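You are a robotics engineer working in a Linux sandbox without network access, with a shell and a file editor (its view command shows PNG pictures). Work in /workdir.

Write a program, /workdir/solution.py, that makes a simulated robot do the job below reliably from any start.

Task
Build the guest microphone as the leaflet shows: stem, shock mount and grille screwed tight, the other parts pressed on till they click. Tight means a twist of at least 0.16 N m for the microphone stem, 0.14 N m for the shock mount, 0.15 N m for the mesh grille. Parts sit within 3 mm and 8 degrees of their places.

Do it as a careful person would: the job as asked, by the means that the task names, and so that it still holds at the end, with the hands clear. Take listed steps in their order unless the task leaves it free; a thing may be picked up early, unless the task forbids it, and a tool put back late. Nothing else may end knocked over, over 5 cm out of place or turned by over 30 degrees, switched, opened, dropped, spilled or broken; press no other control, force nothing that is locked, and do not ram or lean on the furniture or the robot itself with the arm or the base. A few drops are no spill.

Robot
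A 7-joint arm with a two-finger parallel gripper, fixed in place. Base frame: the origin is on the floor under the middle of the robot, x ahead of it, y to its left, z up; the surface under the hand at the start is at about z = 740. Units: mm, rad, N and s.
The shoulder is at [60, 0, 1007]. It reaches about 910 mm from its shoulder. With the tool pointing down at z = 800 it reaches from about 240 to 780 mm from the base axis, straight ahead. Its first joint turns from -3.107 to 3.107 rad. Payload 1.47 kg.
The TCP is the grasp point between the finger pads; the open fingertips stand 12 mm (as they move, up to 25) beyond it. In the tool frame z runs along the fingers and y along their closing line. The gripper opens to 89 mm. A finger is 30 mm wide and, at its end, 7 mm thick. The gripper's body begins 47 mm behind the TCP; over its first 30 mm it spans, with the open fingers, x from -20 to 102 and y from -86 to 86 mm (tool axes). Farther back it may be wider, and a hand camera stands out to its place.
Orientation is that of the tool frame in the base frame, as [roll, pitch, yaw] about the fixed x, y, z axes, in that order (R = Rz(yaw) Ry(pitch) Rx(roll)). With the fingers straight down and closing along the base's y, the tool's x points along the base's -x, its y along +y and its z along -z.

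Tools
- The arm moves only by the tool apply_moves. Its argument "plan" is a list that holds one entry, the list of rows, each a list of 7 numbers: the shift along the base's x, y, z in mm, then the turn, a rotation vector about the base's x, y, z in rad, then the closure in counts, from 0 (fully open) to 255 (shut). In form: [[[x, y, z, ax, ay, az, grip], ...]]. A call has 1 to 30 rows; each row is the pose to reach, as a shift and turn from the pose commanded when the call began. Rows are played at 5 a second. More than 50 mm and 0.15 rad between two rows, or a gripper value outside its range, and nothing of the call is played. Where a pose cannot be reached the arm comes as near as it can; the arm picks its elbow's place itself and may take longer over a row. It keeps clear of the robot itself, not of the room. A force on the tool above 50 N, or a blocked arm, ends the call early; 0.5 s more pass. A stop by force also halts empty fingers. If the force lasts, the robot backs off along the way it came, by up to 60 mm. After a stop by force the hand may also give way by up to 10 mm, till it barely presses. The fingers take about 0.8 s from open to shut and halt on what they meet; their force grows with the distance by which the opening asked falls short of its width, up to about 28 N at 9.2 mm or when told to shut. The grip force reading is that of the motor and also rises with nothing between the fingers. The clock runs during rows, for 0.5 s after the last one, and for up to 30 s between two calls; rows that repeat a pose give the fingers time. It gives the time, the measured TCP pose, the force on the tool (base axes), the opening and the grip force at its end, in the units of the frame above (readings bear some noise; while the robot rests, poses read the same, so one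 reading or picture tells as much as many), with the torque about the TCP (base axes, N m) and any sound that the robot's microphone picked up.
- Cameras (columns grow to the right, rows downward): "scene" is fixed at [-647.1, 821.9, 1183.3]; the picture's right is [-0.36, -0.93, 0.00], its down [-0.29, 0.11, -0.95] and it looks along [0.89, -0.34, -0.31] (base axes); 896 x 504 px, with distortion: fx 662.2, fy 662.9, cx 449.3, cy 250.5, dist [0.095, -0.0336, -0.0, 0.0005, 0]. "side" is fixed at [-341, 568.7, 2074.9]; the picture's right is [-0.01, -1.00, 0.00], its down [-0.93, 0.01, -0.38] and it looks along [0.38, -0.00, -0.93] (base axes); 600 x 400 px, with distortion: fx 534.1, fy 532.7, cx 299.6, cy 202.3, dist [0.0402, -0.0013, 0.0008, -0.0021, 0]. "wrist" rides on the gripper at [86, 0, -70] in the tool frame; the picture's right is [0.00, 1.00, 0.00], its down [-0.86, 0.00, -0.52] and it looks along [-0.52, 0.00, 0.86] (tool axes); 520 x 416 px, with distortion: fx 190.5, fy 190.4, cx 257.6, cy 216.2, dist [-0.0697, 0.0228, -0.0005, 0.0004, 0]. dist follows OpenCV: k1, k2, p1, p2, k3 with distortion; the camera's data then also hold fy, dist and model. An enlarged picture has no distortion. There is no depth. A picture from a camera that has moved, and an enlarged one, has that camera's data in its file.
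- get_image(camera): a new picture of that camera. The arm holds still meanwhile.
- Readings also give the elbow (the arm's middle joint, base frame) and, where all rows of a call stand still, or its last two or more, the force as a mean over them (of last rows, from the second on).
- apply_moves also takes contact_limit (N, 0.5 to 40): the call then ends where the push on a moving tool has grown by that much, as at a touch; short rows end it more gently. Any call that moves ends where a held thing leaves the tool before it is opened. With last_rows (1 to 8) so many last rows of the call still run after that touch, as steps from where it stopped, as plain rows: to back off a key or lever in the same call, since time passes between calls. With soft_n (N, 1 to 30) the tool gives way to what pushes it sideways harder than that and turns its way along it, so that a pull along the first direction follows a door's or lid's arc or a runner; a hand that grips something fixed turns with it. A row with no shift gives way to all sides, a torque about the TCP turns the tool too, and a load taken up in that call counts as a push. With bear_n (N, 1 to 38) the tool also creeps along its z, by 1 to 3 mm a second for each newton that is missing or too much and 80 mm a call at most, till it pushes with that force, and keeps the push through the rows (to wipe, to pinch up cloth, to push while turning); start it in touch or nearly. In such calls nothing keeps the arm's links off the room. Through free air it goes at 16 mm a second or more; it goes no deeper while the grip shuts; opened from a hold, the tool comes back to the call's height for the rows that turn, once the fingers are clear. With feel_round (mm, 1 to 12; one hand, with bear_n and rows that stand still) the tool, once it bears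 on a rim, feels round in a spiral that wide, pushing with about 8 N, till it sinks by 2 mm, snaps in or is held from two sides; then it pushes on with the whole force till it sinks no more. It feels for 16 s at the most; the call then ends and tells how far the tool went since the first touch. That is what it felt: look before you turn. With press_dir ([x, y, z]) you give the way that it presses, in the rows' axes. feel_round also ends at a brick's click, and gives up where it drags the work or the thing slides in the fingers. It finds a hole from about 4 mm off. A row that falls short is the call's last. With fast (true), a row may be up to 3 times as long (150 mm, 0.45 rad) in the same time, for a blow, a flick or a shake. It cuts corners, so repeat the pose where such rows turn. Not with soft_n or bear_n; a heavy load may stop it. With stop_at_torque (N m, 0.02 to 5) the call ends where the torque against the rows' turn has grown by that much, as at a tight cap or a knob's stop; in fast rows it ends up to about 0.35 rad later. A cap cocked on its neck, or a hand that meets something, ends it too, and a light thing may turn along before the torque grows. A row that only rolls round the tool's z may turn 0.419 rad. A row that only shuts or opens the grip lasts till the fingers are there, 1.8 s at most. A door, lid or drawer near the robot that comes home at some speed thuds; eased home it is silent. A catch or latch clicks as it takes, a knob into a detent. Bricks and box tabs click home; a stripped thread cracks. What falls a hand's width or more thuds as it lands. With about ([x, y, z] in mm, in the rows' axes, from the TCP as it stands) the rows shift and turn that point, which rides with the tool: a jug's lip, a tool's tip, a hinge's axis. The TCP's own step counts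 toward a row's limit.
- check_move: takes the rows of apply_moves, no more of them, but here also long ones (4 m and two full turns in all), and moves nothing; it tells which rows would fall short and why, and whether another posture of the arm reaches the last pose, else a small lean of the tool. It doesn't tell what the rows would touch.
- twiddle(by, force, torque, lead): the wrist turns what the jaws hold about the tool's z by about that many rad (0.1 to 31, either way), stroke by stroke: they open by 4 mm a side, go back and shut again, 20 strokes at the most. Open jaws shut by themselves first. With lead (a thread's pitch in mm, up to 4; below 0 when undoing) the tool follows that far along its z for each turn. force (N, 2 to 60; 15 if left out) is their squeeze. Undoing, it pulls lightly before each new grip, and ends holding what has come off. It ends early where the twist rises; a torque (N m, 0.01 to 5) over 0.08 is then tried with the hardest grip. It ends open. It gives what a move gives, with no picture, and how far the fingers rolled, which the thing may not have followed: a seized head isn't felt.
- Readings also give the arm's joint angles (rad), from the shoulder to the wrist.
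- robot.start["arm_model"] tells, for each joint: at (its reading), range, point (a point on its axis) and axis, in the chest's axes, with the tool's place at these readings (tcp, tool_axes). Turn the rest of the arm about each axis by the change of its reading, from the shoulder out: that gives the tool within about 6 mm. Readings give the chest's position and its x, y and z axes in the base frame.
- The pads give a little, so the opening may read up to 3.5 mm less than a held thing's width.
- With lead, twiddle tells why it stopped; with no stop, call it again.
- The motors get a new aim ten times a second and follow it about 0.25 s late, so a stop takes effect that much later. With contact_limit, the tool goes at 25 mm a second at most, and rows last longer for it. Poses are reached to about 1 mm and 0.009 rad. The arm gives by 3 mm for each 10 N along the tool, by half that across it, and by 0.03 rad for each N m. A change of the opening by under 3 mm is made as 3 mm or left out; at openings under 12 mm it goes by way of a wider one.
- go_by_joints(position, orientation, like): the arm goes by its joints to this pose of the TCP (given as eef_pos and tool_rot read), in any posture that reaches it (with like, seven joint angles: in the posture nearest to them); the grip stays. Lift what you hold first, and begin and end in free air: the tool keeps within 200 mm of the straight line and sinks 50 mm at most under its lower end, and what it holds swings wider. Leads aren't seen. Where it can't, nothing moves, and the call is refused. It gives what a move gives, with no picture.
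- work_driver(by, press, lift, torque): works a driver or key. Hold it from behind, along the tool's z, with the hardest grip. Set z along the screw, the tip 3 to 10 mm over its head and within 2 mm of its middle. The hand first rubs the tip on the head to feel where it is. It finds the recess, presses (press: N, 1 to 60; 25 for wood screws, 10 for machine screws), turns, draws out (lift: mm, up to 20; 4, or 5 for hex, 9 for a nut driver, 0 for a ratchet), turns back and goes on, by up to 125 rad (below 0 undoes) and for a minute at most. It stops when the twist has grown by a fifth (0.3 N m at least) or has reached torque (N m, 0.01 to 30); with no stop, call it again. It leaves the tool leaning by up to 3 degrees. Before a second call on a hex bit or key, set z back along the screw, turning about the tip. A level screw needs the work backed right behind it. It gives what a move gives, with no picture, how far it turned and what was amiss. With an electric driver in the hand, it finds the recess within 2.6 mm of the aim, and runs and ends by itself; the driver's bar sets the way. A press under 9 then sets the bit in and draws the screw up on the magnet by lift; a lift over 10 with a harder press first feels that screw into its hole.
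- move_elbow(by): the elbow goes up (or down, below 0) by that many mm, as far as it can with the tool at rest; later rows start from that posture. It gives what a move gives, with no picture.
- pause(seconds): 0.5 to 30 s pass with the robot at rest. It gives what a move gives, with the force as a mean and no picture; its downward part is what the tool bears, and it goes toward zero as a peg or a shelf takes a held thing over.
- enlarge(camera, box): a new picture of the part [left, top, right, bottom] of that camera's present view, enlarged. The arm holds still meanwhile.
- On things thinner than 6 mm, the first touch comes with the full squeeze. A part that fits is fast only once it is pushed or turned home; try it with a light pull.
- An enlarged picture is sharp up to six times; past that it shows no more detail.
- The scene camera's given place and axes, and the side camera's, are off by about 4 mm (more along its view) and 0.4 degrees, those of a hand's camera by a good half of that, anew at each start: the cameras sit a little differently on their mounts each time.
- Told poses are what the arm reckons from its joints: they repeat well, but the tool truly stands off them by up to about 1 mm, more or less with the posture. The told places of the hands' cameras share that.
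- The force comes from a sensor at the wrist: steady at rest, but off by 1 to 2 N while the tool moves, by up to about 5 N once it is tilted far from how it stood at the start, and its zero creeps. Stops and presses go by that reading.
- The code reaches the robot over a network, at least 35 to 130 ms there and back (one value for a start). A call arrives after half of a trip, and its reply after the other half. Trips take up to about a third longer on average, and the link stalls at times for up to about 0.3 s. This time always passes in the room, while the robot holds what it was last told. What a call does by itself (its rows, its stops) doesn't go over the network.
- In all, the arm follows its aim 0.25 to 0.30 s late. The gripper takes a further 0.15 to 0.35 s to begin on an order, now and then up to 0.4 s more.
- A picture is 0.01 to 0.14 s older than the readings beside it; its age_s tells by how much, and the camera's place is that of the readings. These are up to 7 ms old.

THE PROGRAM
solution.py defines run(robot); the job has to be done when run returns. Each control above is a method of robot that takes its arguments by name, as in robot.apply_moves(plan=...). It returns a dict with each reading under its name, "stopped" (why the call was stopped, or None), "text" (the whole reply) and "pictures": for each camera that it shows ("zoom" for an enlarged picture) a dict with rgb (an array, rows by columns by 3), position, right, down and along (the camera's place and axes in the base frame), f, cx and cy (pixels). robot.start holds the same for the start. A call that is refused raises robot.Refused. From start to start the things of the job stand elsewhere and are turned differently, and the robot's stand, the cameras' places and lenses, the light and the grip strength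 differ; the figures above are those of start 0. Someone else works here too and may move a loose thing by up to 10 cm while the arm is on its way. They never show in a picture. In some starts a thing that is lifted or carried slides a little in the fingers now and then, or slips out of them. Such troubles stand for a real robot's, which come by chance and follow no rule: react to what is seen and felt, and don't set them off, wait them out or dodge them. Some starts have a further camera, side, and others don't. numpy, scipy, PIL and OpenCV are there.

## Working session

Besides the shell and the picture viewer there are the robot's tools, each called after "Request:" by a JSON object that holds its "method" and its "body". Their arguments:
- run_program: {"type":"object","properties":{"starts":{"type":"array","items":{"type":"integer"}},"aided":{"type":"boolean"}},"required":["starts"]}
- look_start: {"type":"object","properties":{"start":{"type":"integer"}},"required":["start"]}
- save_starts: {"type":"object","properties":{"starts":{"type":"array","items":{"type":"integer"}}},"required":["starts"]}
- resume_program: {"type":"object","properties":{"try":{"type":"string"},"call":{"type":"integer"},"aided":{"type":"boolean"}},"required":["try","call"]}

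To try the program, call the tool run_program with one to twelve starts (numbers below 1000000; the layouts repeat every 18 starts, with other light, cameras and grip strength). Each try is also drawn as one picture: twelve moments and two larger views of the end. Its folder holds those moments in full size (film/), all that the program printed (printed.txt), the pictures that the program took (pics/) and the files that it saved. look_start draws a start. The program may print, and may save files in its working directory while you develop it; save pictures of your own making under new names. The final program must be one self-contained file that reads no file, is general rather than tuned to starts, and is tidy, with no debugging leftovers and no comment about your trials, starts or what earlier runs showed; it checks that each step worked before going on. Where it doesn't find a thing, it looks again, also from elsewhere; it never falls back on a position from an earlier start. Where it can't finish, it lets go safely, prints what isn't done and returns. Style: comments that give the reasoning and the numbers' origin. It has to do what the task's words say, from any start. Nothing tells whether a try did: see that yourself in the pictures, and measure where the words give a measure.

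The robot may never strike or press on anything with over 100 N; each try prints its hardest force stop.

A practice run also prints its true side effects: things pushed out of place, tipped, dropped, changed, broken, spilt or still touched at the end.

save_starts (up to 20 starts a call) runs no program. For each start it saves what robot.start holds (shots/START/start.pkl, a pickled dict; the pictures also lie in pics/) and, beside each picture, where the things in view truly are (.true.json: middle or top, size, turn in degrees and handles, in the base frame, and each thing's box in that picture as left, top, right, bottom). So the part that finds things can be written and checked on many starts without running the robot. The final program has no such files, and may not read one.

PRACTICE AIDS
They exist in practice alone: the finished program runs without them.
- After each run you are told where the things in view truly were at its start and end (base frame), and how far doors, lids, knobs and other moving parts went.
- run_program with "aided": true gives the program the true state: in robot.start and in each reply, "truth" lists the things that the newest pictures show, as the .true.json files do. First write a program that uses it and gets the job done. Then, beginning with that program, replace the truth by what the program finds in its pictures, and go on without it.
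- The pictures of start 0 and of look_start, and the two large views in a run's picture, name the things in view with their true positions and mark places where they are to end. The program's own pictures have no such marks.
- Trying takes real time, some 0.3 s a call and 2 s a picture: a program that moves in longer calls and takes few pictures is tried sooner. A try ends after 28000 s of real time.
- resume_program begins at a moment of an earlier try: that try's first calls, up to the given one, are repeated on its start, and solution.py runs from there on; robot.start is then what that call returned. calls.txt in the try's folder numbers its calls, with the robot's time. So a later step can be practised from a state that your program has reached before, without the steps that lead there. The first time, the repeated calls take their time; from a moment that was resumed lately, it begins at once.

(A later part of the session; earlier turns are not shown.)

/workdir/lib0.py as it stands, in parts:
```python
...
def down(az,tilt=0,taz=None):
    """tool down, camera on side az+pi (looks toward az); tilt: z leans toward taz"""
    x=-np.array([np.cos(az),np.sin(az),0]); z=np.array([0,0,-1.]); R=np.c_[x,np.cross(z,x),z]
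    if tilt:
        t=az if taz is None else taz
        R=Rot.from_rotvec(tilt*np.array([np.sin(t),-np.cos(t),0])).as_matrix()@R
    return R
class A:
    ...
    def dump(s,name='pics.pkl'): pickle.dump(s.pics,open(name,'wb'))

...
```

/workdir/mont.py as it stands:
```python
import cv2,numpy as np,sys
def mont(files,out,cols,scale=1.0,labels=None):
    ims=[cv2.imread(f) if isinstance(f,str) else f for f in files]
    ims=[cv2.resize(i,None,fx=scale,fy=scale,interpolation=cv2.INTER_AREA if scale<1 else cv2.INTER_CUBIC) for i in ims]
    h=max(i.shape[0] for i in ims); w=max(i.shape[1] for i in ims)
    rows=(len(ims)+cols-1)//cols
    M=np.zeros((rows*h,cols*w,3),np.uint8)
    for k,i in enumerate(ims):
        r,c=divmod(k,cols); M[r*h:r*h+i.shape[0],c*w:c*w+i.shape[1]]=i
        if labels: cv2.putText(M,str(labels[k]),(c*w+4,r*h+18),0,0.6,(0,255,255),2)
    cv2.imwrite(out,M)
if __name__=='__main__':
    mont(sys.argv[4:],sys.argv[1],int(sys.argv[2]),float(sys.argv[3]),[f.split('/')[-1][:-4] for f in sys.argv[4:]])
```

View /workdir/v/a.png

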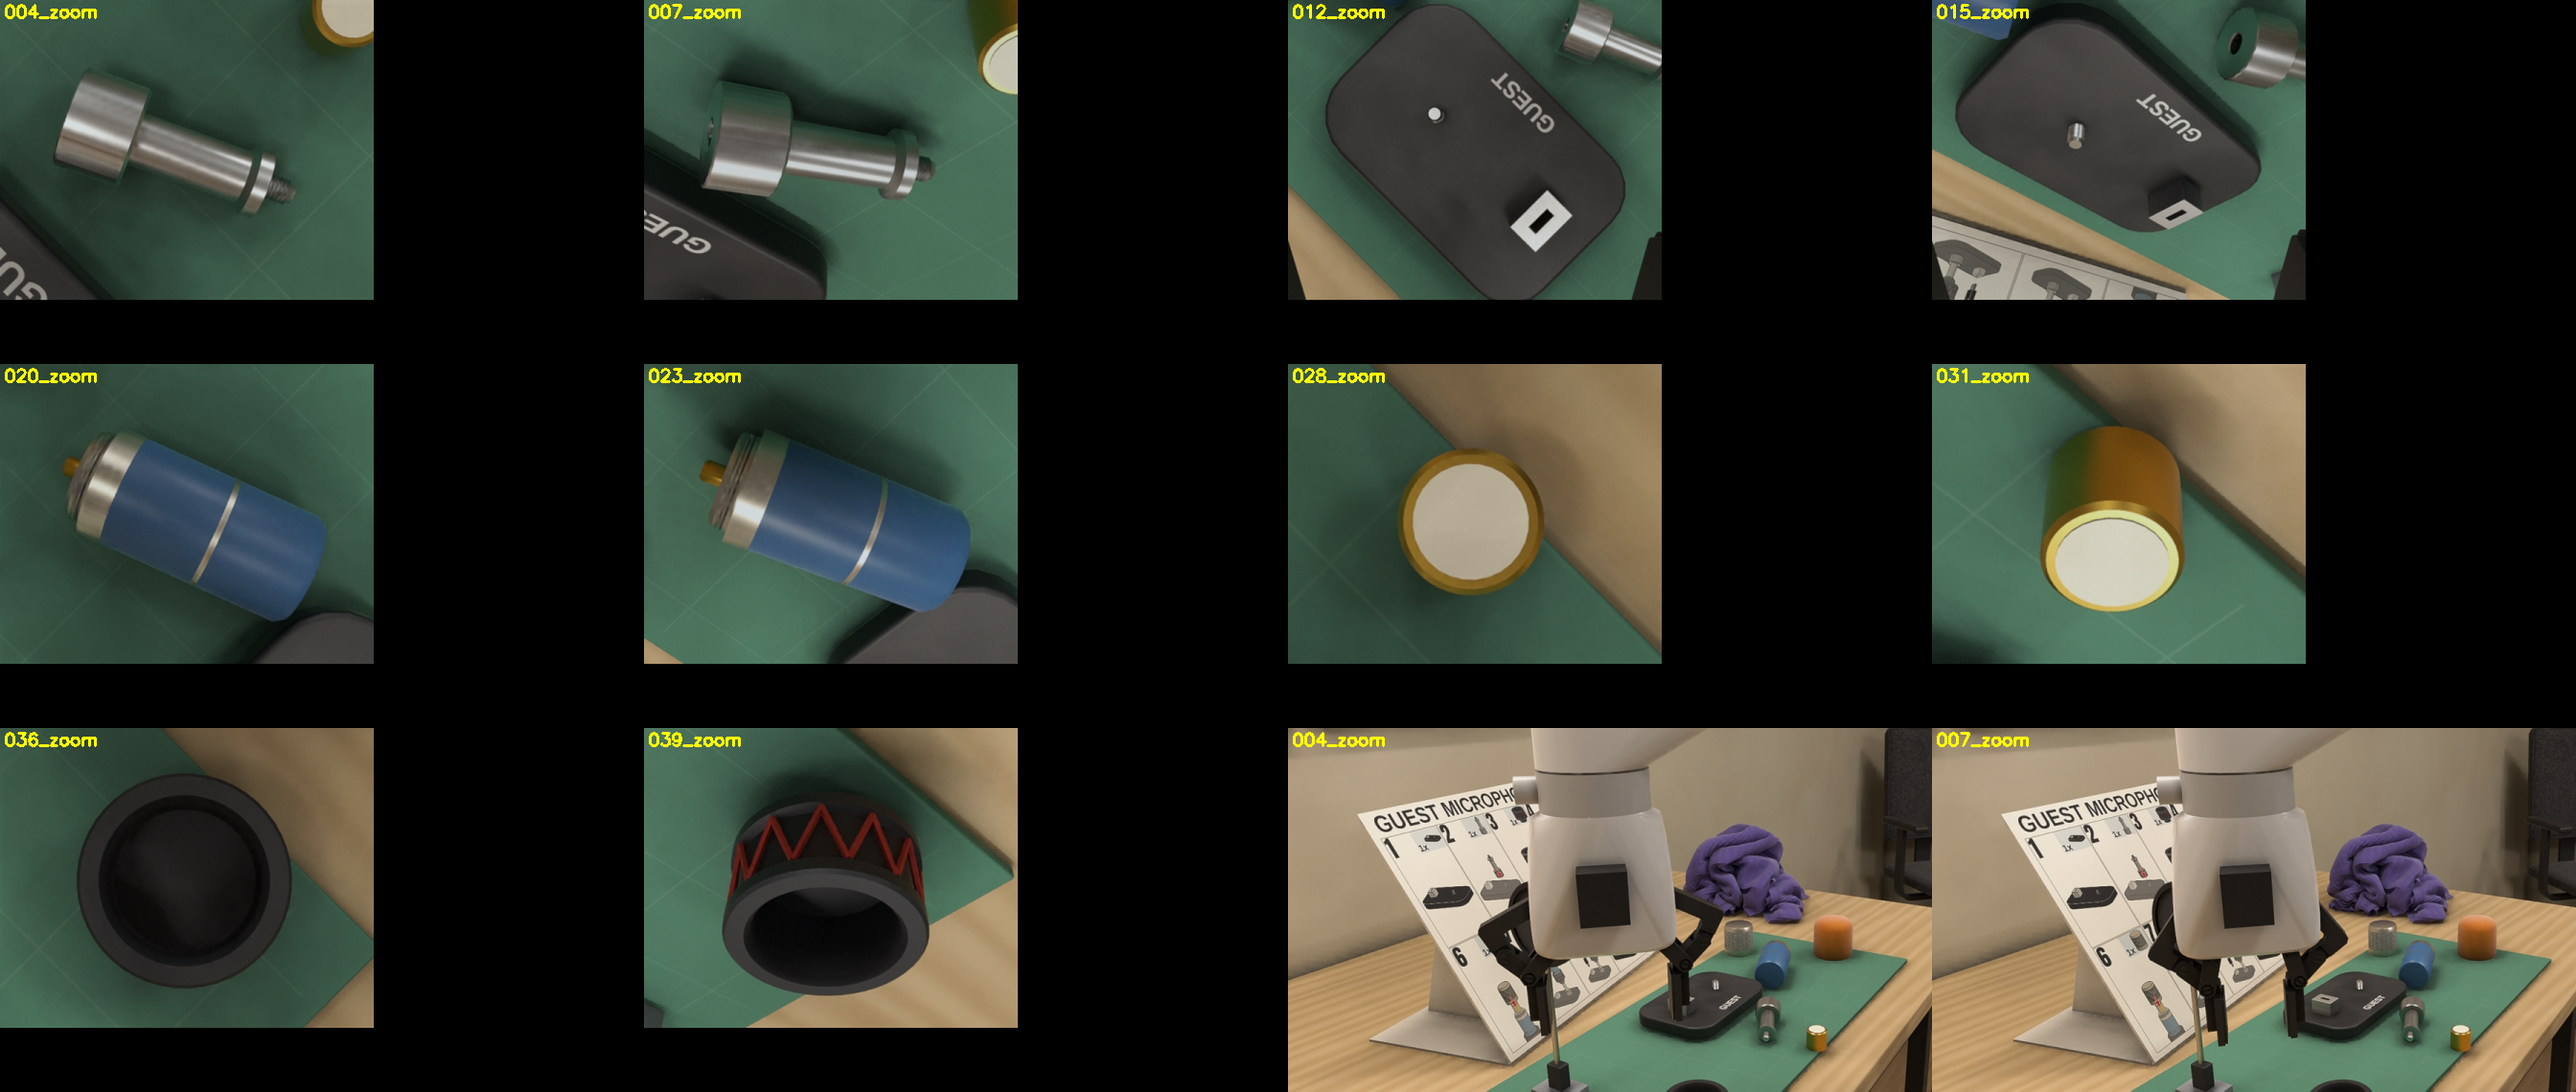

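```bash
cd /workdir && grep -ho "[^;]*; the commanded[^|]*" runs/*/printed.txt | cut -c1-330 | sort | uniq | head -8; echo; grep -ho "stopped[^;|]*" runs/*/printed.txt | sed 's/[0-9.]\+/N/g' | sort | uniq -c; echo; grep -h "since the first touch" runs/*/printed.txt | cut -c1-500 | head -5; echo; grep -h "joints allow" runs/*/printed.txt | cut -c1-500 | head -2; head -c 1500 runs/009_start11/calls.txt; ls runs/009_start11
```

```text
 stopped in row 10: the torque grew by the amount asked; the commanded pose is now the measured one 
 stopped in row 1: the force on the tool changed by as much as was asked; the commanded pose now lies on the row's line, as far along as the tool got 
 stopped in row 3: it sank and bears again, or is held from two sides; the commanded pose is now the measured one 
| stopped: stopped in row 10: the torque grew by the amount asked; the commanded pose is now the measured one
| stopped: stopped in row 1: the force on the tool changed by as much as was asked; the commanded pose now lies on the row's line, as far along as the tool got
| stopped: stopped in row 3: it sank and bears again, or is held from two sides; the commanded pose is now the measured one

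      2 stopped in row N: it sank and bears again, or is held from two sides
      8 stopped in row N: the force on the tool changed by as much as was asked
      1 stopped in row N: the force on the tool passed its limit at N N (the readings are from after the stop)
      2 stopped in row N: the held thing left the tool
      2 stopped in row N: the torque grew by the amount asked
      1 stopped', 'text', 'time_s', 'eef_pos', 'tool_rot', 'force', 'mean force', 'moment', 'gripper_width', 'gripper_force', 'joint angles', 'elbow', 'chest position', 'chest axes', 'truth', 'pictures', 'arm_model']
      8 stopped': None, 'text': 'N times
      1 stopped': None, 'text': 'every row is in reach', 'every row is in reach': '', 'truth': [{'name': 'microphone stem', 'centre': [N, N, N], 'size': [N, N, N], 'yaw': N, 'tilt': N, 'foot_top_z': [N, N]}, {'name': 'shock mount', 'centre': [N, N, N], 'size': [N, N, N], 'yaw': -N, 'tilt': N, 'foot_top_z': [N, N]}, {'name': 'microphone body', 'centre': [N, N, N], 'size': [N, N, N], 'yaw': -N, 'tilt': N, 'foot_top_z': [N, N]}, {'name': 'microphone capsule', 'centre': [N, N, N], 'size': [N, N, N], 'yaw': N, 'tilt': N, 'foot_top_z': [N, N]}, {'name': 'mesh grille', 'centre': [N, N, N], 'size': [N, N, N], 'yaw': -N, 'tilt': N, 'foot_top_z': [N, N]}, {'name': 'foam cover', 'centre': [N, -N, N], 'size': [N, N, N], 'yaw': N, 'tilt': N, 'foot_top_z': [N, N]}, {'name': 'pop screen', 'centre': [N, N, N], 'size': [N, N, N], 'yaw': -N, 'tilt': N, 'foot_top_z': [N, N]}, {'name': 'microphone foot', 'centre': [N, N, N], 'size': [N, N, N], 'yaw': -N, 'tilt': N, 'foot_top_z': [N, N]}, {'name': 'green work board', 'centre': [N, N, N], 'size': [N, N, N], 'yaw': -N, 'tilt': N, 'foot_top_z': [N, N]}, {'name': 'guest microphone leaflet', 'centre': [N, N, N], 'size':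 [N, N, N], 'yaw': -N, 'tilt': N, 'foot_top_z': [N, N]}], 'pictures': {}}
      1 stopped': None, 'text': 'time_s: N\neef_pos: [N, N, N]\ntool_rot: [-N, N, -N]\nforce: [N, N, N]\nmoment: [N, N, N]\ngripper_width: N\ngripper_force: N\njoint angles: [N, -N, N, N, N, N, -N]\nelbow: [N, -N, N]\nchest position: [N, N, N]\nchest axes: [[N, N, N], [N, N, N], [N, N, N]]', 'time_s': N, 'eef_pos': [N, N, N], 'tool_rot': [-N, N, -N], 'force': [N, N, N], 'moment': [N, N, N], 'gripper_width': N, 'gripper_force': N, 'joint angles': [N, -N, N, N, N, N, -N], 'elbow': [N, -N, N], 'chest position': [N, N, N], 'chest axes': [[N, N, N], [N, N, N], [N, N, N]], 'truth': [{'name': 'microphone stem', 'centre': [N, N, N], 'size': [N, N, N], 'yaw': -N, 'tilt': N, 'foot_top_z': [N, N]}, {'name': 'shock mount', 'centre': [-N, N, N], 'size': [N, N, N], 'yaw': -N, 'tilt': N, 'foot_top_z': [N, N]}, {'name': 'microphone body', 'centre': [N, N, N], 'size': [N, N, N], 'yaw': N, 'tilt': N, 'foot_top_z': [N, N]}, {'name': 'microphone capsule', 'centre': [N, N, N], 'size': [N, N, N], 'yaw': -N, 'tilt': N, 'foot_top_z': [N, N]}, {'name': 'mesh grille', 'centre': [N, N, N], 'size': [N, N, N], 'yaw': -N, 'tilt': N, 'foot_top_z': [N, N]}, {'name': 'foam cover', 'centre': [N, N, N], 'size': [N, N, N], 'yaw': N, 'tilt': N, 'foot_top_z': [N, N]}, {'name': 'pop screen', 'centre': [N, N, N], 'size': [N, N, N], 'yaw': -N, 'tilt': N, 'foot_top_z': [N, N]}, {'name': 'green work board', 'centre': [N, N, N], 'size': [N, N, N], 'yaw': -N, 'tilt': N, 'foot_top_z': [N, N]}, {'name': 'microphone foot', 'centre': [N, N, N], 'size': [N, N, N], 'yaw': -N, 'tilt': N, 'foot_top_z': [N, N]}], 'pictures': ['scene', 'wrist', 'side'], 'arm_model': {'at': [N, -N, N, N, N, N, -N], 'range': [[-N, N], [-N, N], [-N, N], [-N, N], [-N, N],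 [-N, N], [-N, N]], 'point': [[N, N, N], [N, N, N], [N, -N, N], [N, -N, N], [N, N, N], [N, N, N], [N, N, N]], 'axis': [[N, N, N], [-N, -N, N], [N, -N, N], [-N, -N, -N], [-N, N, -N], [-N, -N, -N], [N, N, -N]], 'slides': [False, False, False, False, False, False, False], 'tcp': [N, N, N], 'tool_axes': [[-N, -N, N], [-N, N, N], [N, N, -N]]}}
     21 stopped: None
      1 stopped: stopped in row N: it sank and bears again, or is held from two sides
      2 stopped: stopped in row N: the force on the tool changed by as much as was asked
      1 stopped: stopped in row N: the torque grew by the amount asked
      3 stopped: the twist at the wrist rose to the torque asked for
      1 stopped: the twist at the wrist rose to the torque asked for 

-- feel | eef_pos: [465.7, 51.8, 796.3]; force: [-0.3, 0.2, 0.0]; mean force: [-2.95, -0.75, 4.84]; moment: [0.01, -0.01, 0.02]; gripper_width: 30.0; the tool went since the first touch: [-0.2, -1.0, -6.5]; stopped in row 3: it sank and bears again, or is held from two sides; the commanded pose is now the measured one | stopped: stopped in row 3: it sank and bears again, or is held from two sides; the commanded pose is now the measured one
-- feel | time_s: 151.8; eef_pos: [465.5, 50.9, 859.1]; force: [-0.4, -0.3, 0.8]; mean force: [-0.84, -0.1, 6.85]; moment: [-0.06, -0.11, 0.01]; gripper_width: 57.6; the tool went since the first touch: [-1.0, -1.6, -6.1]; stopped in row 3: it sank and bears again, or is held from two sides
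-- feel | time_s: 277.4; eef_pos: [458.3, 40.8, 901.8]; force: [-1.9, -1.6, 8.0]; mean force: [0.57, -0.68, 4.18]; moment: [-0.04, 0.27, 0.05]; gripper_width: 41.2; the tool went since the first touch: [-0.7, 0.6, 0.0]

-- microphone stem | time_s: 5.5; eef_pos: [392.0, 125.1, 853.3]; tool_rot: [3.141, -0.546, -2.358]; force: [-0.3, -0.3, 0.2]; moment: [0.05, -0.1, -0.02]; gripper_width: 88.7; gripper_force: 0.0; joint angles: [-0.775, 1.211, 1.621, 2.04, -0.972, 1.941, -2.639] || extra: ["joints allow a turn about the tool's z of: [6.283, -0.524]"] []
-- microphone stem | time_s: 8.4; eef_pos: [333.8, 64.6, 853.9]; tool_rot: [3.138, 0.304, -2.353]; force: [0.0, 0.5, 0.0]; moment: [-0.06, 0.03, -0.01]; gripper_width: 88.7; gripper_force: 0.1; joint angles: [-1.902, 1.801, 1.855, 2.932, -1.408, 1.559, -2.909] || extra: ["out of reach, approached as far as the arm can: row 1 (row 1: the arm would meet the robot's body; short by 4.0 mm and 0.0 rad)", "joints allow a turn about the tool's z of: [0.175, -0.175]"] []
1 1.4 s apply_moves
2 3.9 s go_by_joints
3 8.4 s apply_moves
4 10.2 s apply_moves
5 10.2 s enlarge
6 11.6 s apply_moves
7 11.6 s get_image
8 13.2 s pause
9 17.6 s apply_moves
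10 20.2 s apply_moves
11 20.2 s get_image
12 21.2 s apply_moves
13 22.6 s apply_moves
14 22.6 s get_image
15 24.0 s apply_moves
16 25.0 s apply_moves
17 25.1 s get_image
18 26.1 s apply_moves
19 30.5 s apply_moves
20 32.7 s apply_moves
21 37.3 s apply_moves
22 39.5 s apply_moves
23 39.5 s get_image
24 40.4 s apply_moves
25 41.2 s apply_moves
26 42.0 s apply_moves
27 42.0 s get_image
28 42.9 s apply_moves
29 46.8 s apply_moves
30 46.8 s get_image
31 48.0 s apply_moves
32 49.4 s apply_moves
33 50.6 s apply_moves
34 53.2 s apply_moves
35 56.0 s apply_moves
36 56.0 s get_image
37 57.2 s apply_moves
38 59.4 s apply_moves
39 61.4 s apply_moves
40 63.2 s apply_moves
41 65.8 s apply_moves
42 68.1 s apply_moves
43 68.2 s get_image
44 69.6 s apply_moves
45 71.8 s apply_moves
46 73.8 s apply_moves
47 75.7 s apply_moves
48 79.1 s apply_moves
49 81.5 s apply_moves
50 81.5 s get_image
51 82.7 s apply_moves
52 84.9 s apply_moves
53 86.9 s apply_moves
54 88.1 s apply_moves
55 90.6 s apply_moves
56 90.6 s get_image
57 91.6 s apply_moves
58 92.6 s apply_moves
59 93.6 s apply_moves
60 94.6 s apply_moves
61 95.6 s apply_moves
62 96.6 s apply_moves
63 97.6 s apply_moves
64 98.6 s apply_moves
65 99.6 s apply_moves
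66 100.5 s apply_moves
67 101.5 s apply_moves
68 102.5 s apply_moves
69 103.5 s apply_moves
70 104.5 s apply_movecalls.txt
film
film.png
pics
printed.txt
solution.py
```

```bash
cd /workdir && for n in 008 009 014 015; do echo "=== $n"; cat runs/${n}_start11/solution.py | cut -c1-260; done
```

```text
=== 008
import sys,os,time
sys.path.insert(0,'/workdir')
from lib0 import *
def run(robot):
    a=A(robot); a.g=255
    a.tr('microphone stem')
    a.go([465,53.5,806],tag='above')
    a.rel((0,0,0),hold=2,bear_n=8,feel_round=4,tag='feel'); a.tr('microphone stem')
    a.call('twiddle',by=6.3,force=15,torque=0.2,lead=1.25); a.tr('microphone stem')
    a.call('twiddle',by=20,force=15,torque=0.2,lead=1.25); a.tr('microphone stem')
    a.img('scene')
=== 009
import sys,os,time
sys.path.insert(0,'/workdir')
from lib0 import *
def run(robot):
    a=A(robot); a.g=255
    t0=time.time()
    print(a.last['joint angles'])
    # own strokes
    a.g=cnt(42); a.grip(a.g)
    def roll(w,**k):
        # roll about the tool z
        while abs(w)>1e-6:
            d=np.clip(w,-2.9,2.9); n=int(np.ceil(abs(d)/k.get('st',0.4))); w-=d
            r=a.rel(-Z*k.get('lead',0)*d/6.283,-Z*d,n=n,**k.get('o',{}))
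            print('roll',d,r['eef_pos'],r['force'],r['moment'],r['joint angles'][6],r['time_s'],time.time()-t0)
            if r['stopped']: return True
    for i in range(5):
        roll(-2.7-a.last['joint angles'][6])
        a.grip(255,'grip')
        if roll(5.4,lead=1.25,st=0.3,o=dict(stop_at_torque=0.08)): break
        a.tr('microphone stem')
        a.grip(cnt(42))
    a.tr('microphone stem')
    for i in range(25):
        r=a.rel((0,0,0),-Z*0.03,hold=1); print(r['joint angles'][6],r['moment'],r['force'],r.get('sound'),[k for k in r if k not in robot.start])
    a.tr('microphone stem'); print(a.truth['microphone foot'])
    a.grip(cnt(42),'open'); a.tr('microphone stem')
=== 014
import sys,os,time
sys.path.insert(0,'/workdir')
from lib0 import *
def run(robot):
    a=resume(robot,11)
    for f in (5,10,15,20,25,30,35):
        r=a.rel((0,0,0),hold=6,bear_n=f,soft_n=1,tag='bear %d'%f)
        if r.get('heard'): break
    a.tr('microphone capsule','microphone body','microphone foot')
    a.rel((0,0,0),hold=6,bear_n=1,soft_n=1,tag='unload')
    for i in range(5): a.rel((0,0,1),hold=1,tag='pull')
    a.tr('microphone capsule','microphone body','microphone foot')
    a.grip(cnt(60)); a.go(a.p+Z*60);  a.zoom([465,52,940],25,'scene')
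=== 015
import sys,os,time
sys.path.insert(0,'/workdir')
from lib0 import *
def run(robot):
    a=resume(robot,11); t0=time.time()
    X=np.array([465.1,52.0,0]); a.grip(cnt(70)); a.go(a.p+Z*30)
    p=np.array([528,-114,746+14+tip(43)]); R=down(np.radians(-110))
    a.goj(p+Z*230,R); a.go(p,R); a.grip(255); a.go(p+Z*230)
    R=down(np.radians(-90))
    p=X+Z*(951+14+tip(43)); a.goj(p+Z*20,R); a.go(p+Z*2,R)
    a.go(p-Z*35,R,contact_limit=3,tag='touch')
    def roll(w,**k):
        while abs(w)>1e-6:
            d=np.clip(w,-2.9,2.9); n=int(np.ceil(abs(d)/k.get('st',0.4))); w-=d
            r=a.rel(-Z*k.get('lead',0)*d/6.283,-Z*d,n=n,**k.get('o',{}))
            print('roll',round(d,2),r['eef_pos'],r['force'],r['moment'],r['joint angles'][6],r['time_s'],round(time.time()-t0))
            if r['stopped']: return True
    done=0
    for i in range(5):
        w=2.7-a.last['joint angles'][6]; w=min(w,17-done)
        if roll(w,lead=1.,st=0.4,o=dict(stop_at_torque=0.08)): break
        done+=w
        if done>16.9: break
        a.grip(cnt(52)); roll(-2.7-a.last['joint angles'][6]); a.grip(255)
    a.tr('mesh grille')
    r=a.rel((0,0,0),-Z*2.9,n=30,stop_at_torque=0.08,tag='slow'); print(r['joint angles'][6])
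    for i in range(12):
        r=a.rel((0,0,0),-Z*0.025,hold=1); print(r['joint angles'][6],r['moment'],r.get('heard'))
        if r['moment'][2]>0.3: break
    a.tr('mesh grille','microphone body','shock mount','microphone stem','microphone foot')
    a.grip(0,'open'); a.go(a.p+Z*70); a.tr('mesh grille')
    p=np.array([400,-174,746+20+tip(58)]); R=down(np.radians(-110))
    a.goj(p+Z*250,R); a.go(p,R)
    for w in (60,56,52,48): r=a.grip(cnt(w)); print(w,r['gripper_width'],r['gripper_force'])
    a.go(p+Z*240,tag='lift'); a.img()
    R=down(np.radians(-90)); p=X+Z*(968+20+tip(58)); a.goj(p+Z*20,R); a.go(p+Z*2,R,tag='above'); a.zoom(p,60,'scene')
    a.go(p-Z*60,R,contact_limit=3,tag='touch'); a.tr('foam cover')
    for f in (5,10,15,20,25,30):
        r=a.rel((0,0,0),hold=6,bear_n=f,soft_n=1,tag='bear %d'%f); a.tr('foam cover')
        if r.get('heard'): break
    a.rel((0,0,3)); a.grip(0); a.go(a.p+Z*60); a.tr('foam cover')
    a.dump()
```

```bash
mkdir -p /workdir/src && cd /workdir/src && cat > a_geometry.py <<'EOF'
from dataclasses import dataclass

import cv2
import numpy as np
from scipy.spatial.transform import Rotation


class Setback(Exception):
    """A step did not work out; the caller may look again and retry."""


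# ----------------------------------------------------------------------------------------------
# Poses: 4 x 4 matrices in mm, one or a stack of them
# ----------------------------------------------------------------------------------------------

EX, EY, UP = np.eye(3)


def pose(position=(0, 0, 0), turn=(0, 0, 0)):
    """The pose at a position, turned by a rotation vector."""
    position, turn = np.broadcast_arrays(np.asarray(position, float), np.asarray(turn, float))
    result = np.zeros(position.shape[:-1] + (4, 4))
    matrices = Rotation.from_rotvec(np.array(turn).reshape(-1, 3)).as_matrix()
    result[..., :3, :3] = matrices.reshape(turn.shape + (3,))
    result[..., :3, 3] = position
    result[..., 3, 3] = 1
    return result


def turned(axis, angles):
    return pose(turn=np.multiply.outer(angles, axis))


def shifted(frame, shift):
    return pose(shift) @ frame


def place_of(frame):
    return frame[..., :3, 3]


def axis_of(frame):
    return frame[..., :3, 2]


def heading_of(frame):
    return np.arctan2(frame[..., 1, 0], frame[..., 0, 0])


def tilt_of(frame):
    return np.arccos(np.clip(frame[..., 2, 2], -1, 1))


def carry(frame, points):
    """Points given in a frame (or in each of a stack of frames), in the frame's parent."""
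    return points @ np.swapaxes(frame[..., :3, :3], -1, -2) + frame[..., None, :3, 3]


def step_between(start, end):
    """Shift and rotation vector, in the base's axes, that lead from one pose to another."""
    turn = end[..., :3, :3] @ np.swapaxes(start[..., :3, :3], -1, -2)
    vector = Rotation.from_matrix(turn.reshape(-1, 3, 3)).as_rotvec().reshape(turn.shape[:-1])
    return np.concatenate([place_of(end) - place_of(start), vector], axis=-1)


def stepped(start, step):
    result = pose(turn=step[..., 3:]) @ start
    result[..., :3, 3] = place_of(start) + step[..., :3]
    return result


def length(vectors):
    return np.linalg.norm(vectors, axis=-1)


def unit(vectors):
    return vectors / np.maximum(length(vectors), 1e-9)[..., None]


def wrapped(angles):
    return (angles + np.pi) % (2 * np.pi) - np.pi


def full_circle(count):
    return np.arange(count) * 2 * np.pi / count


def grid(*axes):
    return np.stack(np.meshgrid(*axes, indexing="ij"), axis=-1).reshape(-1, len(axes))


def midpoints(span, spacing):
    """Evenly spread fractions of a span, about one for each spacing."""
    count = max(1, round(span / spacing))
    return (np.arange(count) + 0.5) / count
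EOF
cat > c_arm.py <<'EOF'


# ----------------------------------------------------------------------------------------------
# The arm
# ----------------------------------------------------------------------------------------------

FULL_OPENING = 89.0
FINGER_HALF_WIDTH = 15.0
HAND_DOWN = turned(EY, np.pi)  # fingers down; the camera is on the -x side and looks along +x
SAFE_Z = 1040.0  # TCP height at which the fingertips pass 10 mm or more over the leaflet


def tip_reach(opening):
    """How far the fingertips stand beyond the TCP: 12 mm open, 25 shut, on 55 mm links."""
    return np.sqrt(55.0 ** 2 - (opening / 2 - 9.0) ** 2) - 30.0


def box_points(x, y, z, spacing):
    """Points on the faces of a box with the given ranges."""
    axes = [np.linspace(a, b, int(np.ceil(abs(b - a) / spacing)) + 1) for a, b in (x, y, z)]
    points = grid(*axes)
    return points[np.any((points == points.min(0)) | (points == points.max(0)), axis=1)]


def hand_points(opening):
    """The hand's outside in the tool frame, from the data sheet and from pictures of it."""
    tip, pad = tip_reach(opening), opening / 2
    width = (-FINGER_HALF_WIDTH, FINGER_HALF_WIDTH)
    finger = np.concatenate([
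        box_points(width, (pad, pad + 7), (tip - 16, tip), 8),
        box_points(width, (pad, pad + 14), (tip - 60, tip - 28), 16),
        box_points((-12, 12), (pad + 14, pad + 42), (-90, tip - 60), 24),  # knuckle
    ])
    return np.concatenate([
        finger, finger * [1, -1, 1],
        box_points((-24, 24), (-48, 48), (-75, -47), 24),  # palm
        box_points((-38, 38), (-52, 52), (-150, -95), 28),  # housing
        box_points((-38, 38), (-58, 58), (-200, -170), 39),  # flange and its plug
        box_points((72, 104), (-17, 17), (-102, -60), 17),  # camera
        box_points((50, 80), (-15, 15), (-135, -115), 30),  # its bracket
    ])


class Kinematics:
    """The arm's joints, for many poses at once, with the elbow upright (third joint at zero)."""

    def __init__(self, start):
        model = start["arm_model"]
        chest = pose(start["chest position"])
        chest[:3, :3] = np.transpose(start["chest axes"])
        tool = pose(model["tcp"])
        tool[:3, :3] = np.transpose(model["tool_axes"])
        self.tool = chest @ tool
        self.readings = np.array(model["at"])
        self.points = carry(chest, np.array(model["point"]))
        self.axes = unit(np.array(model["axis"]) @ chest[:3, :3].T)
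        # The arm swings its elbow out when a joint nears a stop, so plans stay 0.2 rad off the
        # stops, and off the straight wrist (sixth joint at zero), where it would flip.
        self.low, self.high = (np.array(model["range"]) + [0.2, -0.2]).T
        self.low[3], self.low[5], self.high[3] = 0.45, 0.3, 3.08

    def forward(self, joints):
        """Tool poses, and a point and the direction of each joint's axis."""
        frame = np.tile(np.eye(4), (len(joints), 1, 1))
        points, axes = [], []
        for point, axis, change in zip(self.points, self.axes, (joints - self.readings).T):
            points.append(carry(frame, point[None])[:, 0])
            axes.append(frame[:, :3, :3] @ axis)
            frame = frame @ pose(point) @ turned(axis, change) @ pose(-point)
        return frame @ self.tool, np.stack(points, axis=1), np.stack(axes, axis=1)

    def follow(self, tools, seed):
        """Joint angles near the seed for each tool pose (damped least squares), and which fit."""
        joints = np.array(np.broadcast_to(seed, (len(tools), 7)))
        joints[:, 0] += joints[:, 2]
        joints[:, 2] = 0
        scale = np.array([1 / 300] * 3 + [1] * 3)  # 300 mm weigh as much as a radian
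        active = np.arange(len(tools))
        for _ in range(40):
            reached, points, axes = self.forward(joints[active])
            error = step_between(reached, tools[active]) * scale
            far = length(error) > 5e-4
            if not far.any():
                return joints, np.ones(len(tools), bool)
            levers = np.cross(axes, place_of(reached)[:, None] - points)
            jacobian = (np.concatenate([levers, axes], axis=2) * scale)[far]
            jacobian[:, 2] = 0
            normal = jacobian @ np.swapaxes(jacobian, 1, 2) + 1e-3 * np.eye(7)
            change = np.linalg.solve(normal, jacobian @ error[far, :, None])[..., 0]
            active = active[far]
            joints[active] += change / np.maximum(1, np.abs(change).max(1, keepdims=True) / 0.4)
        return joints, ~np.isin(np.arange(len(tools)), active)

    def solve(self, tools):
        """Joint angles for each tool pose, and which of them are usable."""
        away = place_of(tools) - 250 * axis_of(tools) - self.points[0]  # shoulder to wrist
        seed = np.tile([0.0, 0.3, 0.0, 1.7, 0.0, 1.2, 0.0], (len(tools), 1))
        seed[:, 0] = np.arctan2(away[:, 1], away[:, 0])
        seed[:, 6] = wrapped(seed[:, 0] - heading_of(tools))
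        joints, fits = self.follow(tools, seed)
        joints[:, [0, 4, 6]] = wrapped(joints[:, [0, 4, 6]])
        return joints, fits & np.all((joints > self.low) & (joints < self.high), axis=1)

    def link_centres(self, joints):
        """Centres of balls of 60 mm radius that hold the elbow, the forearm and the wrist."""
        tools, points, axes = self.forward(joints)
        forearm = [points[:, 5] - axes[:, 4] * back for back in range(0, 350, 57)]
        return np.stack(forearm + [points[:, 3], points[:, 6],
                                   place_of(tools) - 240 * axis_of(tools)], axis=1)


class Arm:
    """Moves the hand through what is known of the room, and keeps the last readings."""

    def __init__(self, robot, room):
        self.robot, self.room = robot, room
        self.kinematics = Kinematics(robot.start)
        self.asked_opening = FULL_OPENING
        self.held = None  # the thing in the fingers
        self.hold = None  # its pose in the tool frame
        self.read(robot.start)

    def read(self, reply):
        self.reply = reply
        turn = Rotation.from_euler("xyz", reply["tool_rot"]).as_rotvec()
        self.tool = pose(reply["eef_pos"], turn)
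        self.joints = np.array(reply["joint angles"])
        self.opening = reply["gripper_width"]
        if self.held:
            self.held.pose = self.tool @ self.hold

    def play(self, steps, **options):
        """Runs rows (shift and turn from here) and tells whether a stop ended them."""
        closure = np.clip(255 * (1 - self.asked_opening / FULL_OPENING), 0, 255)
        rows = [[*map(float, step), float(closure)] for step in steps]
        self.read(self.robot.apply_moves(plan=[rows], **options))
        stop = self.reply["stopped"] or ""
        if "left the tool" in stop:
            raise Setback("it slipped out of the fingers")
        if "passed its limit" in stop or "blocked" in stop:
            raise Setback("the hand met something")
        return bool(stop)

    def set_opening(self, opening):
        self.asked_opening = opening
        self.play(np.zeros((1, 6)))

    def glide(self, *legs):
        """Runs along chains of close poses, easing off at the end of each chain."""
        path = np.concatenate([self._eased(leg) for leg in legs])
        while len(path):
            steps = step_between(self.tool, path[:30])
            # Rotation vectors jump at half a turn, so a call ends short of that.
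            count = int(np.argmax(np.append(length(steps[:, 3:]) > 2.4, True)))
            self.play(steps[:count])
            path = path[count:]

    @staticmethod
    def _eased(leg):
        steps = step_between(leg[:-1], leg[1:])
        # A row may go 50 mm and 0.15 rad; the rest is room for the arm's lag.
        cost = np.maximum(length(steps[:, :3]) / 45, length(steps[:, 3:]) / 0.115) + 1e-9
        along = np.append(0, np.cumsum(cost))
        paces = np.array([0.5] + [1.0] * max(0, int(np.ceil(along[-1] - 1.3))) + [0.6, 0.2])
        marks = np.interp(np.cumsum(paces) / paces.sum() * along[-1], along, np.arange(len(leg)))
        index = np.minimum(marks.astype(int), len(steps) - 1)
        return stepped(leg[index], steps[index] * (marks - index)[:, None])

    def slide(self, target):
        """A straight move."""
        self.glide(np.stack([self.tool, target]))

    def feel(self, target, force=4.0):
        """A slow straight move that ends at a touch; tells whether it did."""
        step = step_between(self.tool, target)
        count = int(np.ceil(max(length(step[:3]) / 20, length(step[3:]) / 0.1)))
        return self.play(np.outer(np.arange(1, count + 1) / count, step), contact_limit=force)

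    def moving_points(self, opening):
        points = hand_points(opening)
        if self.held:
            points = np.concatenate([points, carry(self.hold, self.held.shape.spots)])
        return points

    def clearance(self, tools, joints, points, ignore=()):
        """The least gap, for each pose, between the room and the arm with these tool points."""
        ignore = (*ignore, self.held)
        links = self.room.distance(self.kinematics.link_centres(joints), ignore) - 60
        hand = carry(tools, points)
        column = length(hand[..., :2] - self.kinematics.points[0, :2]) - 75  # the arm's own foot
        return np.minimum(links.min(1), np.minimum(self.room.distance(hand, ignore), column).min(1))

    def route(self, target):
        """Legs of the lowest free way to a pose: up, across by the joints, down. Or None."""
        kinematics = self.kinematics
        (goal,), (usable,) = kinematics.solve(target[None])
        if not usable:
            return None
        points = self.moving_points(self.opening)
        heights = np.array([self.tool[2, 3], target[2, 3]])
        for level in np.arange(heights.min(), max(SAFE_Z + 260, heights.max() + 1), 35):
            rises = np.maximum(level - heights, 0)
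            ups = [shifted(end, np.outer(np.linspace(0, rise, int(rise / 15) + 2), UP))
                   for end, rise in zip((self.tool, target), rises)]
            (first, first_fits), (last, last_fits) = (
                kinematics.follow(up, seed) for up, seed in zip(ups, (self.joints, goal)))
            if not (first_fits.all() and last_fits.all()):
                return None
            count = int(np.abs(last[-1] - first[-1]).max() / 0.025) + 2
            middle = np.linspace(first[-1], last[-1], count)
            across = kinematics.forward(middle)[0]
            gaps = [self.clearance(tools, joints, points)
                    for tools, joints in ((ups[0], first), (across, middle), (ups[1], last))]
            # 18 mm of air on the way; near its ends, no less than they have themselves.
            needed = [min(18, gaps[0][0] - 2), 18, min(18, gaps[2][0] - 2)]
            if all(gap.min() >= least for gap, least in zip(gaps, needed)):
                across[0], across[-1] = ups[0][-1], ups[1][-1]
                legs = (ups[0], across, ups[1][::-1])
                return [leg for leg, wanted in zip(legs, (rises[0], 1, rises[1])) if wanted]
        return None

    def allows(self, path):
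        """Asks the robot whether it can follow these poses without meeting itself."""
        picks = path[np.unique(np.linspace(0, len(path) - 1, 20).round().astype(int))]
        rows = [[*map(float, step), 0.0] for step in step_between(self.tool, picks)]
        try:
            return "fall short" not in self.robot.check_move(plan=[rows])["text"]
        except self.robot.Refused:
            return False

    def travel(self, target):
        legs = self.route(target)
        if legs is None:
            raise Setback("there is no free way")
        self.glide(*legs)
EOF
cat > b_things.py <<'EOF'


# ----------------------------------------------------------------------------------------------
# The things
# ----------------------------------------------------------------------------------------------

TABLE_Z = 740.0
BOARD_Z = 746.0


class Room:
    """Where things are believed to be."""

    def __init__(self):
        self.things = []

    def distance(self, points, ignore=()):
        return points[..., 2] - 1005
EOF
cat > ../collect.py <<'EOF'
import sys,pickle,os
src=''.join(open('/workdir/src/'+f).read() for f in ('a_geometry.py','b_things.py','c_arm.py'))
exec(src)
CAM=pose([86,0,-70.]); a_=np.radians(31.05)
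CAM[:3,:3]=np.c_[[0,1.,0],[-np.cos(a_),0,-np.sin(a_)],[-np.sin(a_),0,np.cos(a_)]]
def run(robot):
    arm=Arm(robot,Room()); truth={}; out=[]
    def note(r):
        for t in r.get('truth') or []: truth[t['name']]=t
    note(robot.start); w=robot.start['pictures']['wrist']
    def shot(tag,box):
        r=robot.enlarge(camera='wrist',box=[float(b) for b in box]); note(r)
        out.append(dict(tag=tag,pic=r['pictures']['zoom'],tool=arm.tool,q=arm.joints,truth=dict(truth)))
    def zoom(tag,P,half):
        x,y,z=carry(np.linalg.inv(arm.tool@CAM),np.array(P,float)[None])[0]
        s=1+w['dist'][0]*(x*x+y*y)/z/z+w['dist'][1]*((x*x+y*y)/z/z)**2
        u,v=w['cx']+w['f']*x/z*s,w['cy']+w['f']*y/z*s; h=max(35,w['f']*half/z)
        shot(tag,[max(0,u-h*1.25),max(0,v-h),min(520,u+h*1.25),min(416,v+h)])
    def station(eye,heads,z=SAFE_Z+15):
        T=pose(turn=np.outer(heads,UP))@HAND_DOWN
        T[:,:3,3]=np.r_[eye[:2],z]-T[:,:3,0]*86
        r=length(T[:,:2,3]); T[:,:2,3]*=(np.clip(r,330,680)/r)[:,None]
        q,ok=arm.kinematics.solve(T)
        if not ok.any(): print('no station'); return False
        c=np.abs(q-arm.joints).max(1)+1e3*~ok
        arm.travel(T[np.argmin(c)])
        e=step_between(arm.tool,T[np.argmin(c)])
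        print('err',e[:3].round(1),round(length(e[3:]),3),'q',arm.joints.round(2),'plan',q[np.argmin(c)].round(2)[[0,2,6]],'t',arm.reply['time_s'])
        return True
    b=truth['green work board']; yaw=np.radians(b['yaw']); B=pose(b['centre'],UP*yaw)
    for x in (-300,-130,40,210):
        station(carry(B,np.array([[x,-30,0.]]))[0],np.array([yaw]))
        shot('wide',[w['cx']-153,0,w['cx']+153,245])
    for n in ('foam cover','mesh grille','microphone body','microphone capsule','microphone stem','shock mount','pop screen','microphone foot'):
        P=np.array(truth[n]['centre']); k=4 if n=='microphone foot' else 3
        for az in full_circle(k)+yaw+0.5:
            d=np.array([np.cos(az),np.sin(az),0])
            heads=az+np.pi+(np.array([0,0.5,-0.5]) if k==4 else np.linspace(-1.7,1.7,9))
            if station(P+d*120,heads,SAFE_Z+15):
                zoom(n,P,{'pop screen':130,'microphone foot':105}.get(n,70))
                if k==4: zoom('socket',P+[0,0,10]-10*B[:3,0],55)
    pickle.dump(dict(start=robot.start,shots=out),open('data.pkl','wb'))
EOF
cd /workdir && echo "exec(open('/workdir/collect.py').read())" > solution.py
```

```text
(no output)
```

Request:
{"method": "run_program", "body": {"starts": [0,3], "aided": true}}

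```text
start 0: the program ran to its end; ended at 67 s after 57 calls; force stops 0; side effects: none; picture: runs/018_start0/film.png
truly, at the start (base frame, mm): microphone stem middle [41.0, 680.0, 759.0], turned -1.0 degrees; shock mount middle [-55.0, 522.0, 765.0], turned -155.0 degrees; microphone body middle [64.0, 468.0, 767.0], turned 21.0 degrees; microphone capsule middle [233.0, 404.0, 757.0], turned -137.0 degrees; mesh grille middle [377.0, 409.0, 769.0], turned -71.0 degrees; foam cover middle [268.0, 308.0, 775.0], turned 138.0 degrees; pop screen middle [4.0, 739.0, 857.0], turned -45.0 degrees; green work board middle [138.0, 534.0, 751.0], turned -45.0 degrees; microphone foot middle [166.0, 562.0, 763.0], turned -45.0 degrees
truly, at the end (base frame, mm): microphone stem middle [41.0, 680.0, 759.0], turned -1.0 degrees; shock mount middle [-55.0, 522.0, 765.0], turned -155.0 degrees; microphone body middle [64.0, 468.0, 767.0], turned 21.0 degrees; microphone capsule middle [233.0, 404.0, 757.0], turned -137.0 degrees; mesh grille middle [377.0, 409.0, 769.0], turned -71.0 degrees; foam cover middle [268.0, 308.0, 775.0], turned 138.0 degrees; pop screen middle [4.0, 739.0, 857.0], turned -45.0 degrees; microphone foot middle [166.0, 562.0, 763.0], turned -45.0 degrees; green work board middle [138.0, 534.0, 751.0], turned -45.0 degrees; guest microphone leaflet middle [358.0, 812.0, 873.0], turned -50.0 degrees
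] 0.004 q [ 1.23 -0.27 -0.34  2.05 -0.09  1.35 -1.43] plan [ 0.85  0.   -1.51] t 6.6
err [-0.3 -0.  -0.2] 0.007 q [ 0.99 -0.43 -0.35  2.17 -0.15  1.37 -0.72] plan [ 0.55  0.   -0.87] t 9.4
err [ 0.8  0.1 -0.1] 0.006 q [ 1.18 -0.29 -0.12  2.08 -0.03  1.35 -0.74] plan [ 1.04  0.   -0.77] t 11.3
err [-0.9  0.6  0.2] 0.004 q [ 1.16 -0.72 -0.31  2.37 -0.2   1.48 -1.26] plan [ 0.71  0.   -1.49] t 13.3
err [ 0.2 -0.5  0.1] 0.005 q [ 1.01  0.12 -0.43  1.66  0.04  1.38 -0.84] plan [ 0.61  0.   -0.81] t 15.9
err [ 0.7 -0.6  0.6] 0.004 q [ 1.22  0.22 -0.3   1.53  0.06  1.4  -0.89] plan [ 0.96  0.   -0.85] t 17.9
err [ 0.2  0.5 -0.6] 0.003 q [ 1.17 -0.36 -0.36  2.12 -0.12  1.36 -1.35] plan [ 0.74  0.   -1.46] t 19.8
err [-0.7 -0.5 -0.2] 0.005 q [ 1.18 -0.39  0.08  2.17  0.03  1.36 -0.16] plan [ 1.28  0.   -0.14] t 22.4
err [ 0.8  0.3 -0.2] 0.006 q [ 1.31  0.07  0.28  1.7  -0.02  1.36 -0.22] plan [ 1.58  0.   -0.23] t 24.5
err [-0.5  0.2  0. ] 0.006 q [ 1.43 -0.52  0.18  2.26  0.1   1.39 -0.64] plan [ 1.66  0.   -0.54] t 26.4
err [-0.3 -0.4  0.9] 0.002 q [ 0.98 -0.32 -0.08  2.12 -0.03  1.35 -0.07] plan [ 0.89  0.   -0.1 ] t 29.8
err [ 0.2  0.2 -0.8] 0.007 q [ 1.14 -0.08  0.13  1.88  0.    1.35 -0.1 ] plan [ 1.28  0.   -0.1 ] t 31.7
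err [-0.5  0.6  0.3] 0.006 q [ 1.2  -0.63 -0.1   2.35 -0.05  1.43 -1.08] plan [ 1.07  0.   -1.14] t 34.5
err [ 0.3 -0.7  0.4] 0.002 q [ 1.33  0.32  0.12  1.37 -0.04  1.45  0.04] plan [1.42 0.   0.01] t 37.0
no station
err [0.4 0.2 0. ] 0.006 q [ 1.4   0.19  0.31  1.57 -0.05  1.4  -0.49] plan [ 1.67  0.   -0.53] t 39.6
err [-0.9  0.5 -0.5] 0.006 q [ 1.3  -0.27  0.26  2.05  0.07  1.35  0.13] plan [1.6  0.   0.19] t 42.2
err [ 0.6 -0.2  0. ] 0.007 q [ 1.52  0.35  0.35  1.36 -0.12  1.46  0.05] plan [ 1.79  0.   -0.02] t 44.2
err [-0.5 -0.1  0.5] 0.007 q [ 1.49 -0.3   0.4   2.07  0.13  1.35 -0.36] plan [ 1.96  0.   -0.25] t 46.1
err [ 0.2 -0.3 -0.4] 0.006 q [ 1.37  0.59  0.22  0.98 -0.12  1.58  0.14] plan [1.5  0.   0.08] t 49.1
no station
err [ 0.2  0.5 -0.7] 0.006 q [ 1.44  0.45  0.41  1.22 -0.18  1.5  -0.37] plan [ 1.73  0.   -0.48] t 51.7
err [0.  0.4 0.5] 0.004 q [ 1.23  0.17  0.09  1.58 -0.02  1.39  1.1 ] plan [1.31 0.   1.09] t 56.2
err [ 0.3 -1.1  0.7] 0.004 q [ 1.36  0.58  0.15  0.99 -0.08  1.58  0.7 ] plan [1.44 0.   0.66] t 58.5
err [-0.   0.6 -0.5] 0.004 q [ 1.13  0.21  0.4   1.54 -0.08  1.4  -0.82] plan [ 1.47  0.   -0.88] t 62.6
err [-0.3  0.2  0. ] 0.005 q [ 0.88  0.18  0.49  1.59 -0.09  1.39 -2.55] plan [ 1.31  0.   -2.61] t 66.7

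start 3: the program ran to its end; ended at 88 s after 63 calls; force stops 0; side effects: none; picture: runs/018_start3/film.png
truly, at the start (base frame, mm): microphone stem middle [396.0, 270.0, 759.0], turned 80.0 degrees; shock mount middle [576.0, 239.0, 762.0], turned 143.0 degrees; microphone body middle [305.0, -65.0, 767.0], turned 132.0 degrees; microphone capsule middle [406.0, 21.0, 757.0], turned -45.0 degrees; mesh grille middle [539.0, -133.0, 769.0], turned -156.0 degrees; foam cover middle [374.0, -149.0, 775.0], turned 165.0 degrees; pop screen middle [475.0, 370.0, 857.0], turned -90.0 degrees; microphone foot middle [465.0, 130.0, 763.0], turned -90.0 degrees; green work board middle [425.0, 130.0, 751.0], turned -90.0 degrees; guest microphone leaflet middle [748.0, 149.0, 873.0], turned -85.0 degrees
truly, at the end (base frame, mm): microphone stem middle [396.0, 270.0, 759.0], turned 80.0 degrees; shock mount middle [576.0, 239.0, 762.0], turned 143.0 degrees; microphone body middle [305.0, -65.0, 767.0], turned 132.0 degrees; microphone capsule middle [406.0, 21.0, 757.0], turned -45.0 degrees; mesh grille middle [539.0, -133.0, 769.0], turned -156.0 degrees; foam cover middle [374.0, -149.0, 775.0], turned 165.0 degrees; pop screen middle [475.0, 370.0, 857.0], turned -90.0 degrees; microphone foot middle [465.0, 130.0, 763.0], turned -90.0 degrees; green work board middle [425.0, 130.0, 751.0], turned -90.0 degrees; guest microphone leaflet middle [748.0, 149.0, 873.0], turned -85.0 degrees
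1.45  0.43] plan [-0.59  0.    0.06] t 15.2
err [ 0.3 -0.3 -0.4] 0.005 q [ 0.52 -0.63 -0.36  2.31 -0.21  1.44  0.92] plan [0.02 0.   0.7 ] t 17.3
err [-0.6  0.7  0.8] 0.012 q [ 0.1  -0.76 -0.26  2.4  -0.18  1.47  1.82] plan [-0.28  0.    1.62] t 20.7
err [-0.1 -0.2 -0.7] 0.009 q [ 0.1   0.28 -0.46  1.46  0.12  1.43  1.13] plan [-0.28  0.    1.22] t 23.3
err [ 0.8  0.  -0.1] 0.003 q [ 0.3  -0.02 -0.25  1.81 -0.    1.35  0.73] plan [0.05 0.   0.73] t 25.9
err [-0.5  0.3 -0.1] 0.006 q [ 0.19 -0.45 -0.25  2.2  -0.11  1.37  1.45] plan [-0.13  0.    1.34] t 28.5
err [-0.5 -0.1  0.7] 0.008 q [ 0.05 -0.48 -0.25  2.22 -0.11  1.38  1.76] plan [-0.26  0.    1.66] t 30.5
err [ 0.7 -0.2 -0.3] 0.005 q [ 0.49 -0.72 -0.09  2.4  -0.06  1.46  1.11] plan [0.36 0.   1.04] t 33.9
err [-0.3 -0.3  0.3] 0.005 q [ 0.24 -0.72 -0.05  2.4  -0.03  1.46  1.66] plan [0.16 0.   1.63] t 36.4
err [ 0.7 -0.3  0. ] 0.006 q [ 0.18 -0.28 -0.15  2.08 -0.05  1.35  1.54] plan [0.  0.  1.5] t 39.0
err [-0.8  0.9  0.2] 0.004 q [ 0.47 -0.32  0.    2.11  0.    1.35  1.15] plan [0.48 0.   1.16] t 42.4
err [ 0.2 -0.   0. ] 0.004 q [ 0.32 -0.71  0.1   2.39  0.06  1.46  1.85] plan [0.46 0.   1.92] t 45.0
err [ 0.1 -0.7 -0.7] 0.01 q [ 0.39 -0.18  0.18  1.97  0.04  1.35  1.64] plan [0.6  0.   1.67] t 47.0
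err [-0.3 -0.3  0.2] 0.004 q [ 0.56  0.09  0.35  1.69 -0.03  1.37  1.17] plan [0.9  0.   1.15] t 49.6
err [-0.4  0.7  0.2] 0.005 q [ 0.56 -0.24  0.43  2.02  0.1   1.35  2.42] plan [1.05 0.   2.51] t 53.0
err [ 0.7  0.6 -0.1] 0.008 q [ 0.25  0.49  0.18  1.13 -0.08  1.52  1.91] plan [0.37 0.   1.87] t 56.1
err [-0.7 -0.8  0.8] 0.003 q [ 0.49  0.66  0.33  0.88 -0.2   1.62  1.42] plan [0.66 0.   1.34] t 58.7
err [ 0.4  0.8 -0.7] 0.003 q [ 0.46  0.09  0.26  1.68 -0.03  1.37  2.19] plan [0.7  0.   2.17] t 61.3
err [-0.6 -0.7  0.2] 0.007 q [ 0.47  0.4   0.24  1.28 -0.09  1.48  2.19] plan [0.64 0.   2.14] t 62.9
err [ 1.   0.  -0.2] 0.004 q [ 0.75  0.73  0.37  0.78 -0.24  1.67  1.68] plan [0.91 0.   1.59] t 65.5
err [-0.7 -0.1 -0.1] 0.006 q [ 0.75  0.23  0.31  1.52 -0.07  1.41  2.53] plan [1.01 0.   2.48] t 68.1
err [0.4 0.5 0.2] 0.007 q [ 0.27 -0.01 -0.04  1.8   0.    1.36  1.8 ] plan [0.23 0.   1.81] t 71.0
err [ 0.1 -0.4  0.1] 0.005 q [ 0.37 -0.05  0.04  1.85  0.    1.35  0.42] plan [0.42 0.   0.42] t 75.1
err [-0.1 -0.2  0.1] 0.006 q [ 0.48 -0.35 -0.07  2.14 -0.02  1.35 -1.15] plan [ 0.41  0.   -1.16] t 79.2
err [-0.2  0.2  0.4] 0.007 q [-0.11 -0.39  0.42  2.14  0.16  1.37  2.38] plan [0.4  0.   2.54] t 87.8
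```

```bash
cd /workdir && cat > showdata.py <<'EOF'
import pickle,sys,cv2
from mont import mont
d=pickle.load(open(sys.argv[1]+'/data.pkl','rb')); tags=sys.argv[4:]
s=[x for x in d['shots'] if any(t in x['tag'] for t in tags)]
mont([x['pic']['rgb'][:,:,::-1].copy() for x in s],'v/a.png',int(sys.argv[2]),float(sys.argv[3]),[x['tag'][-7:] for x in s])
EOF
python3 showdata.py runs/018_start3 4 0.72 wide grille foam pop stem; sed -i "/print('err'/d; s/print('no station'); //" collect.py
```

```text
(no output)
```

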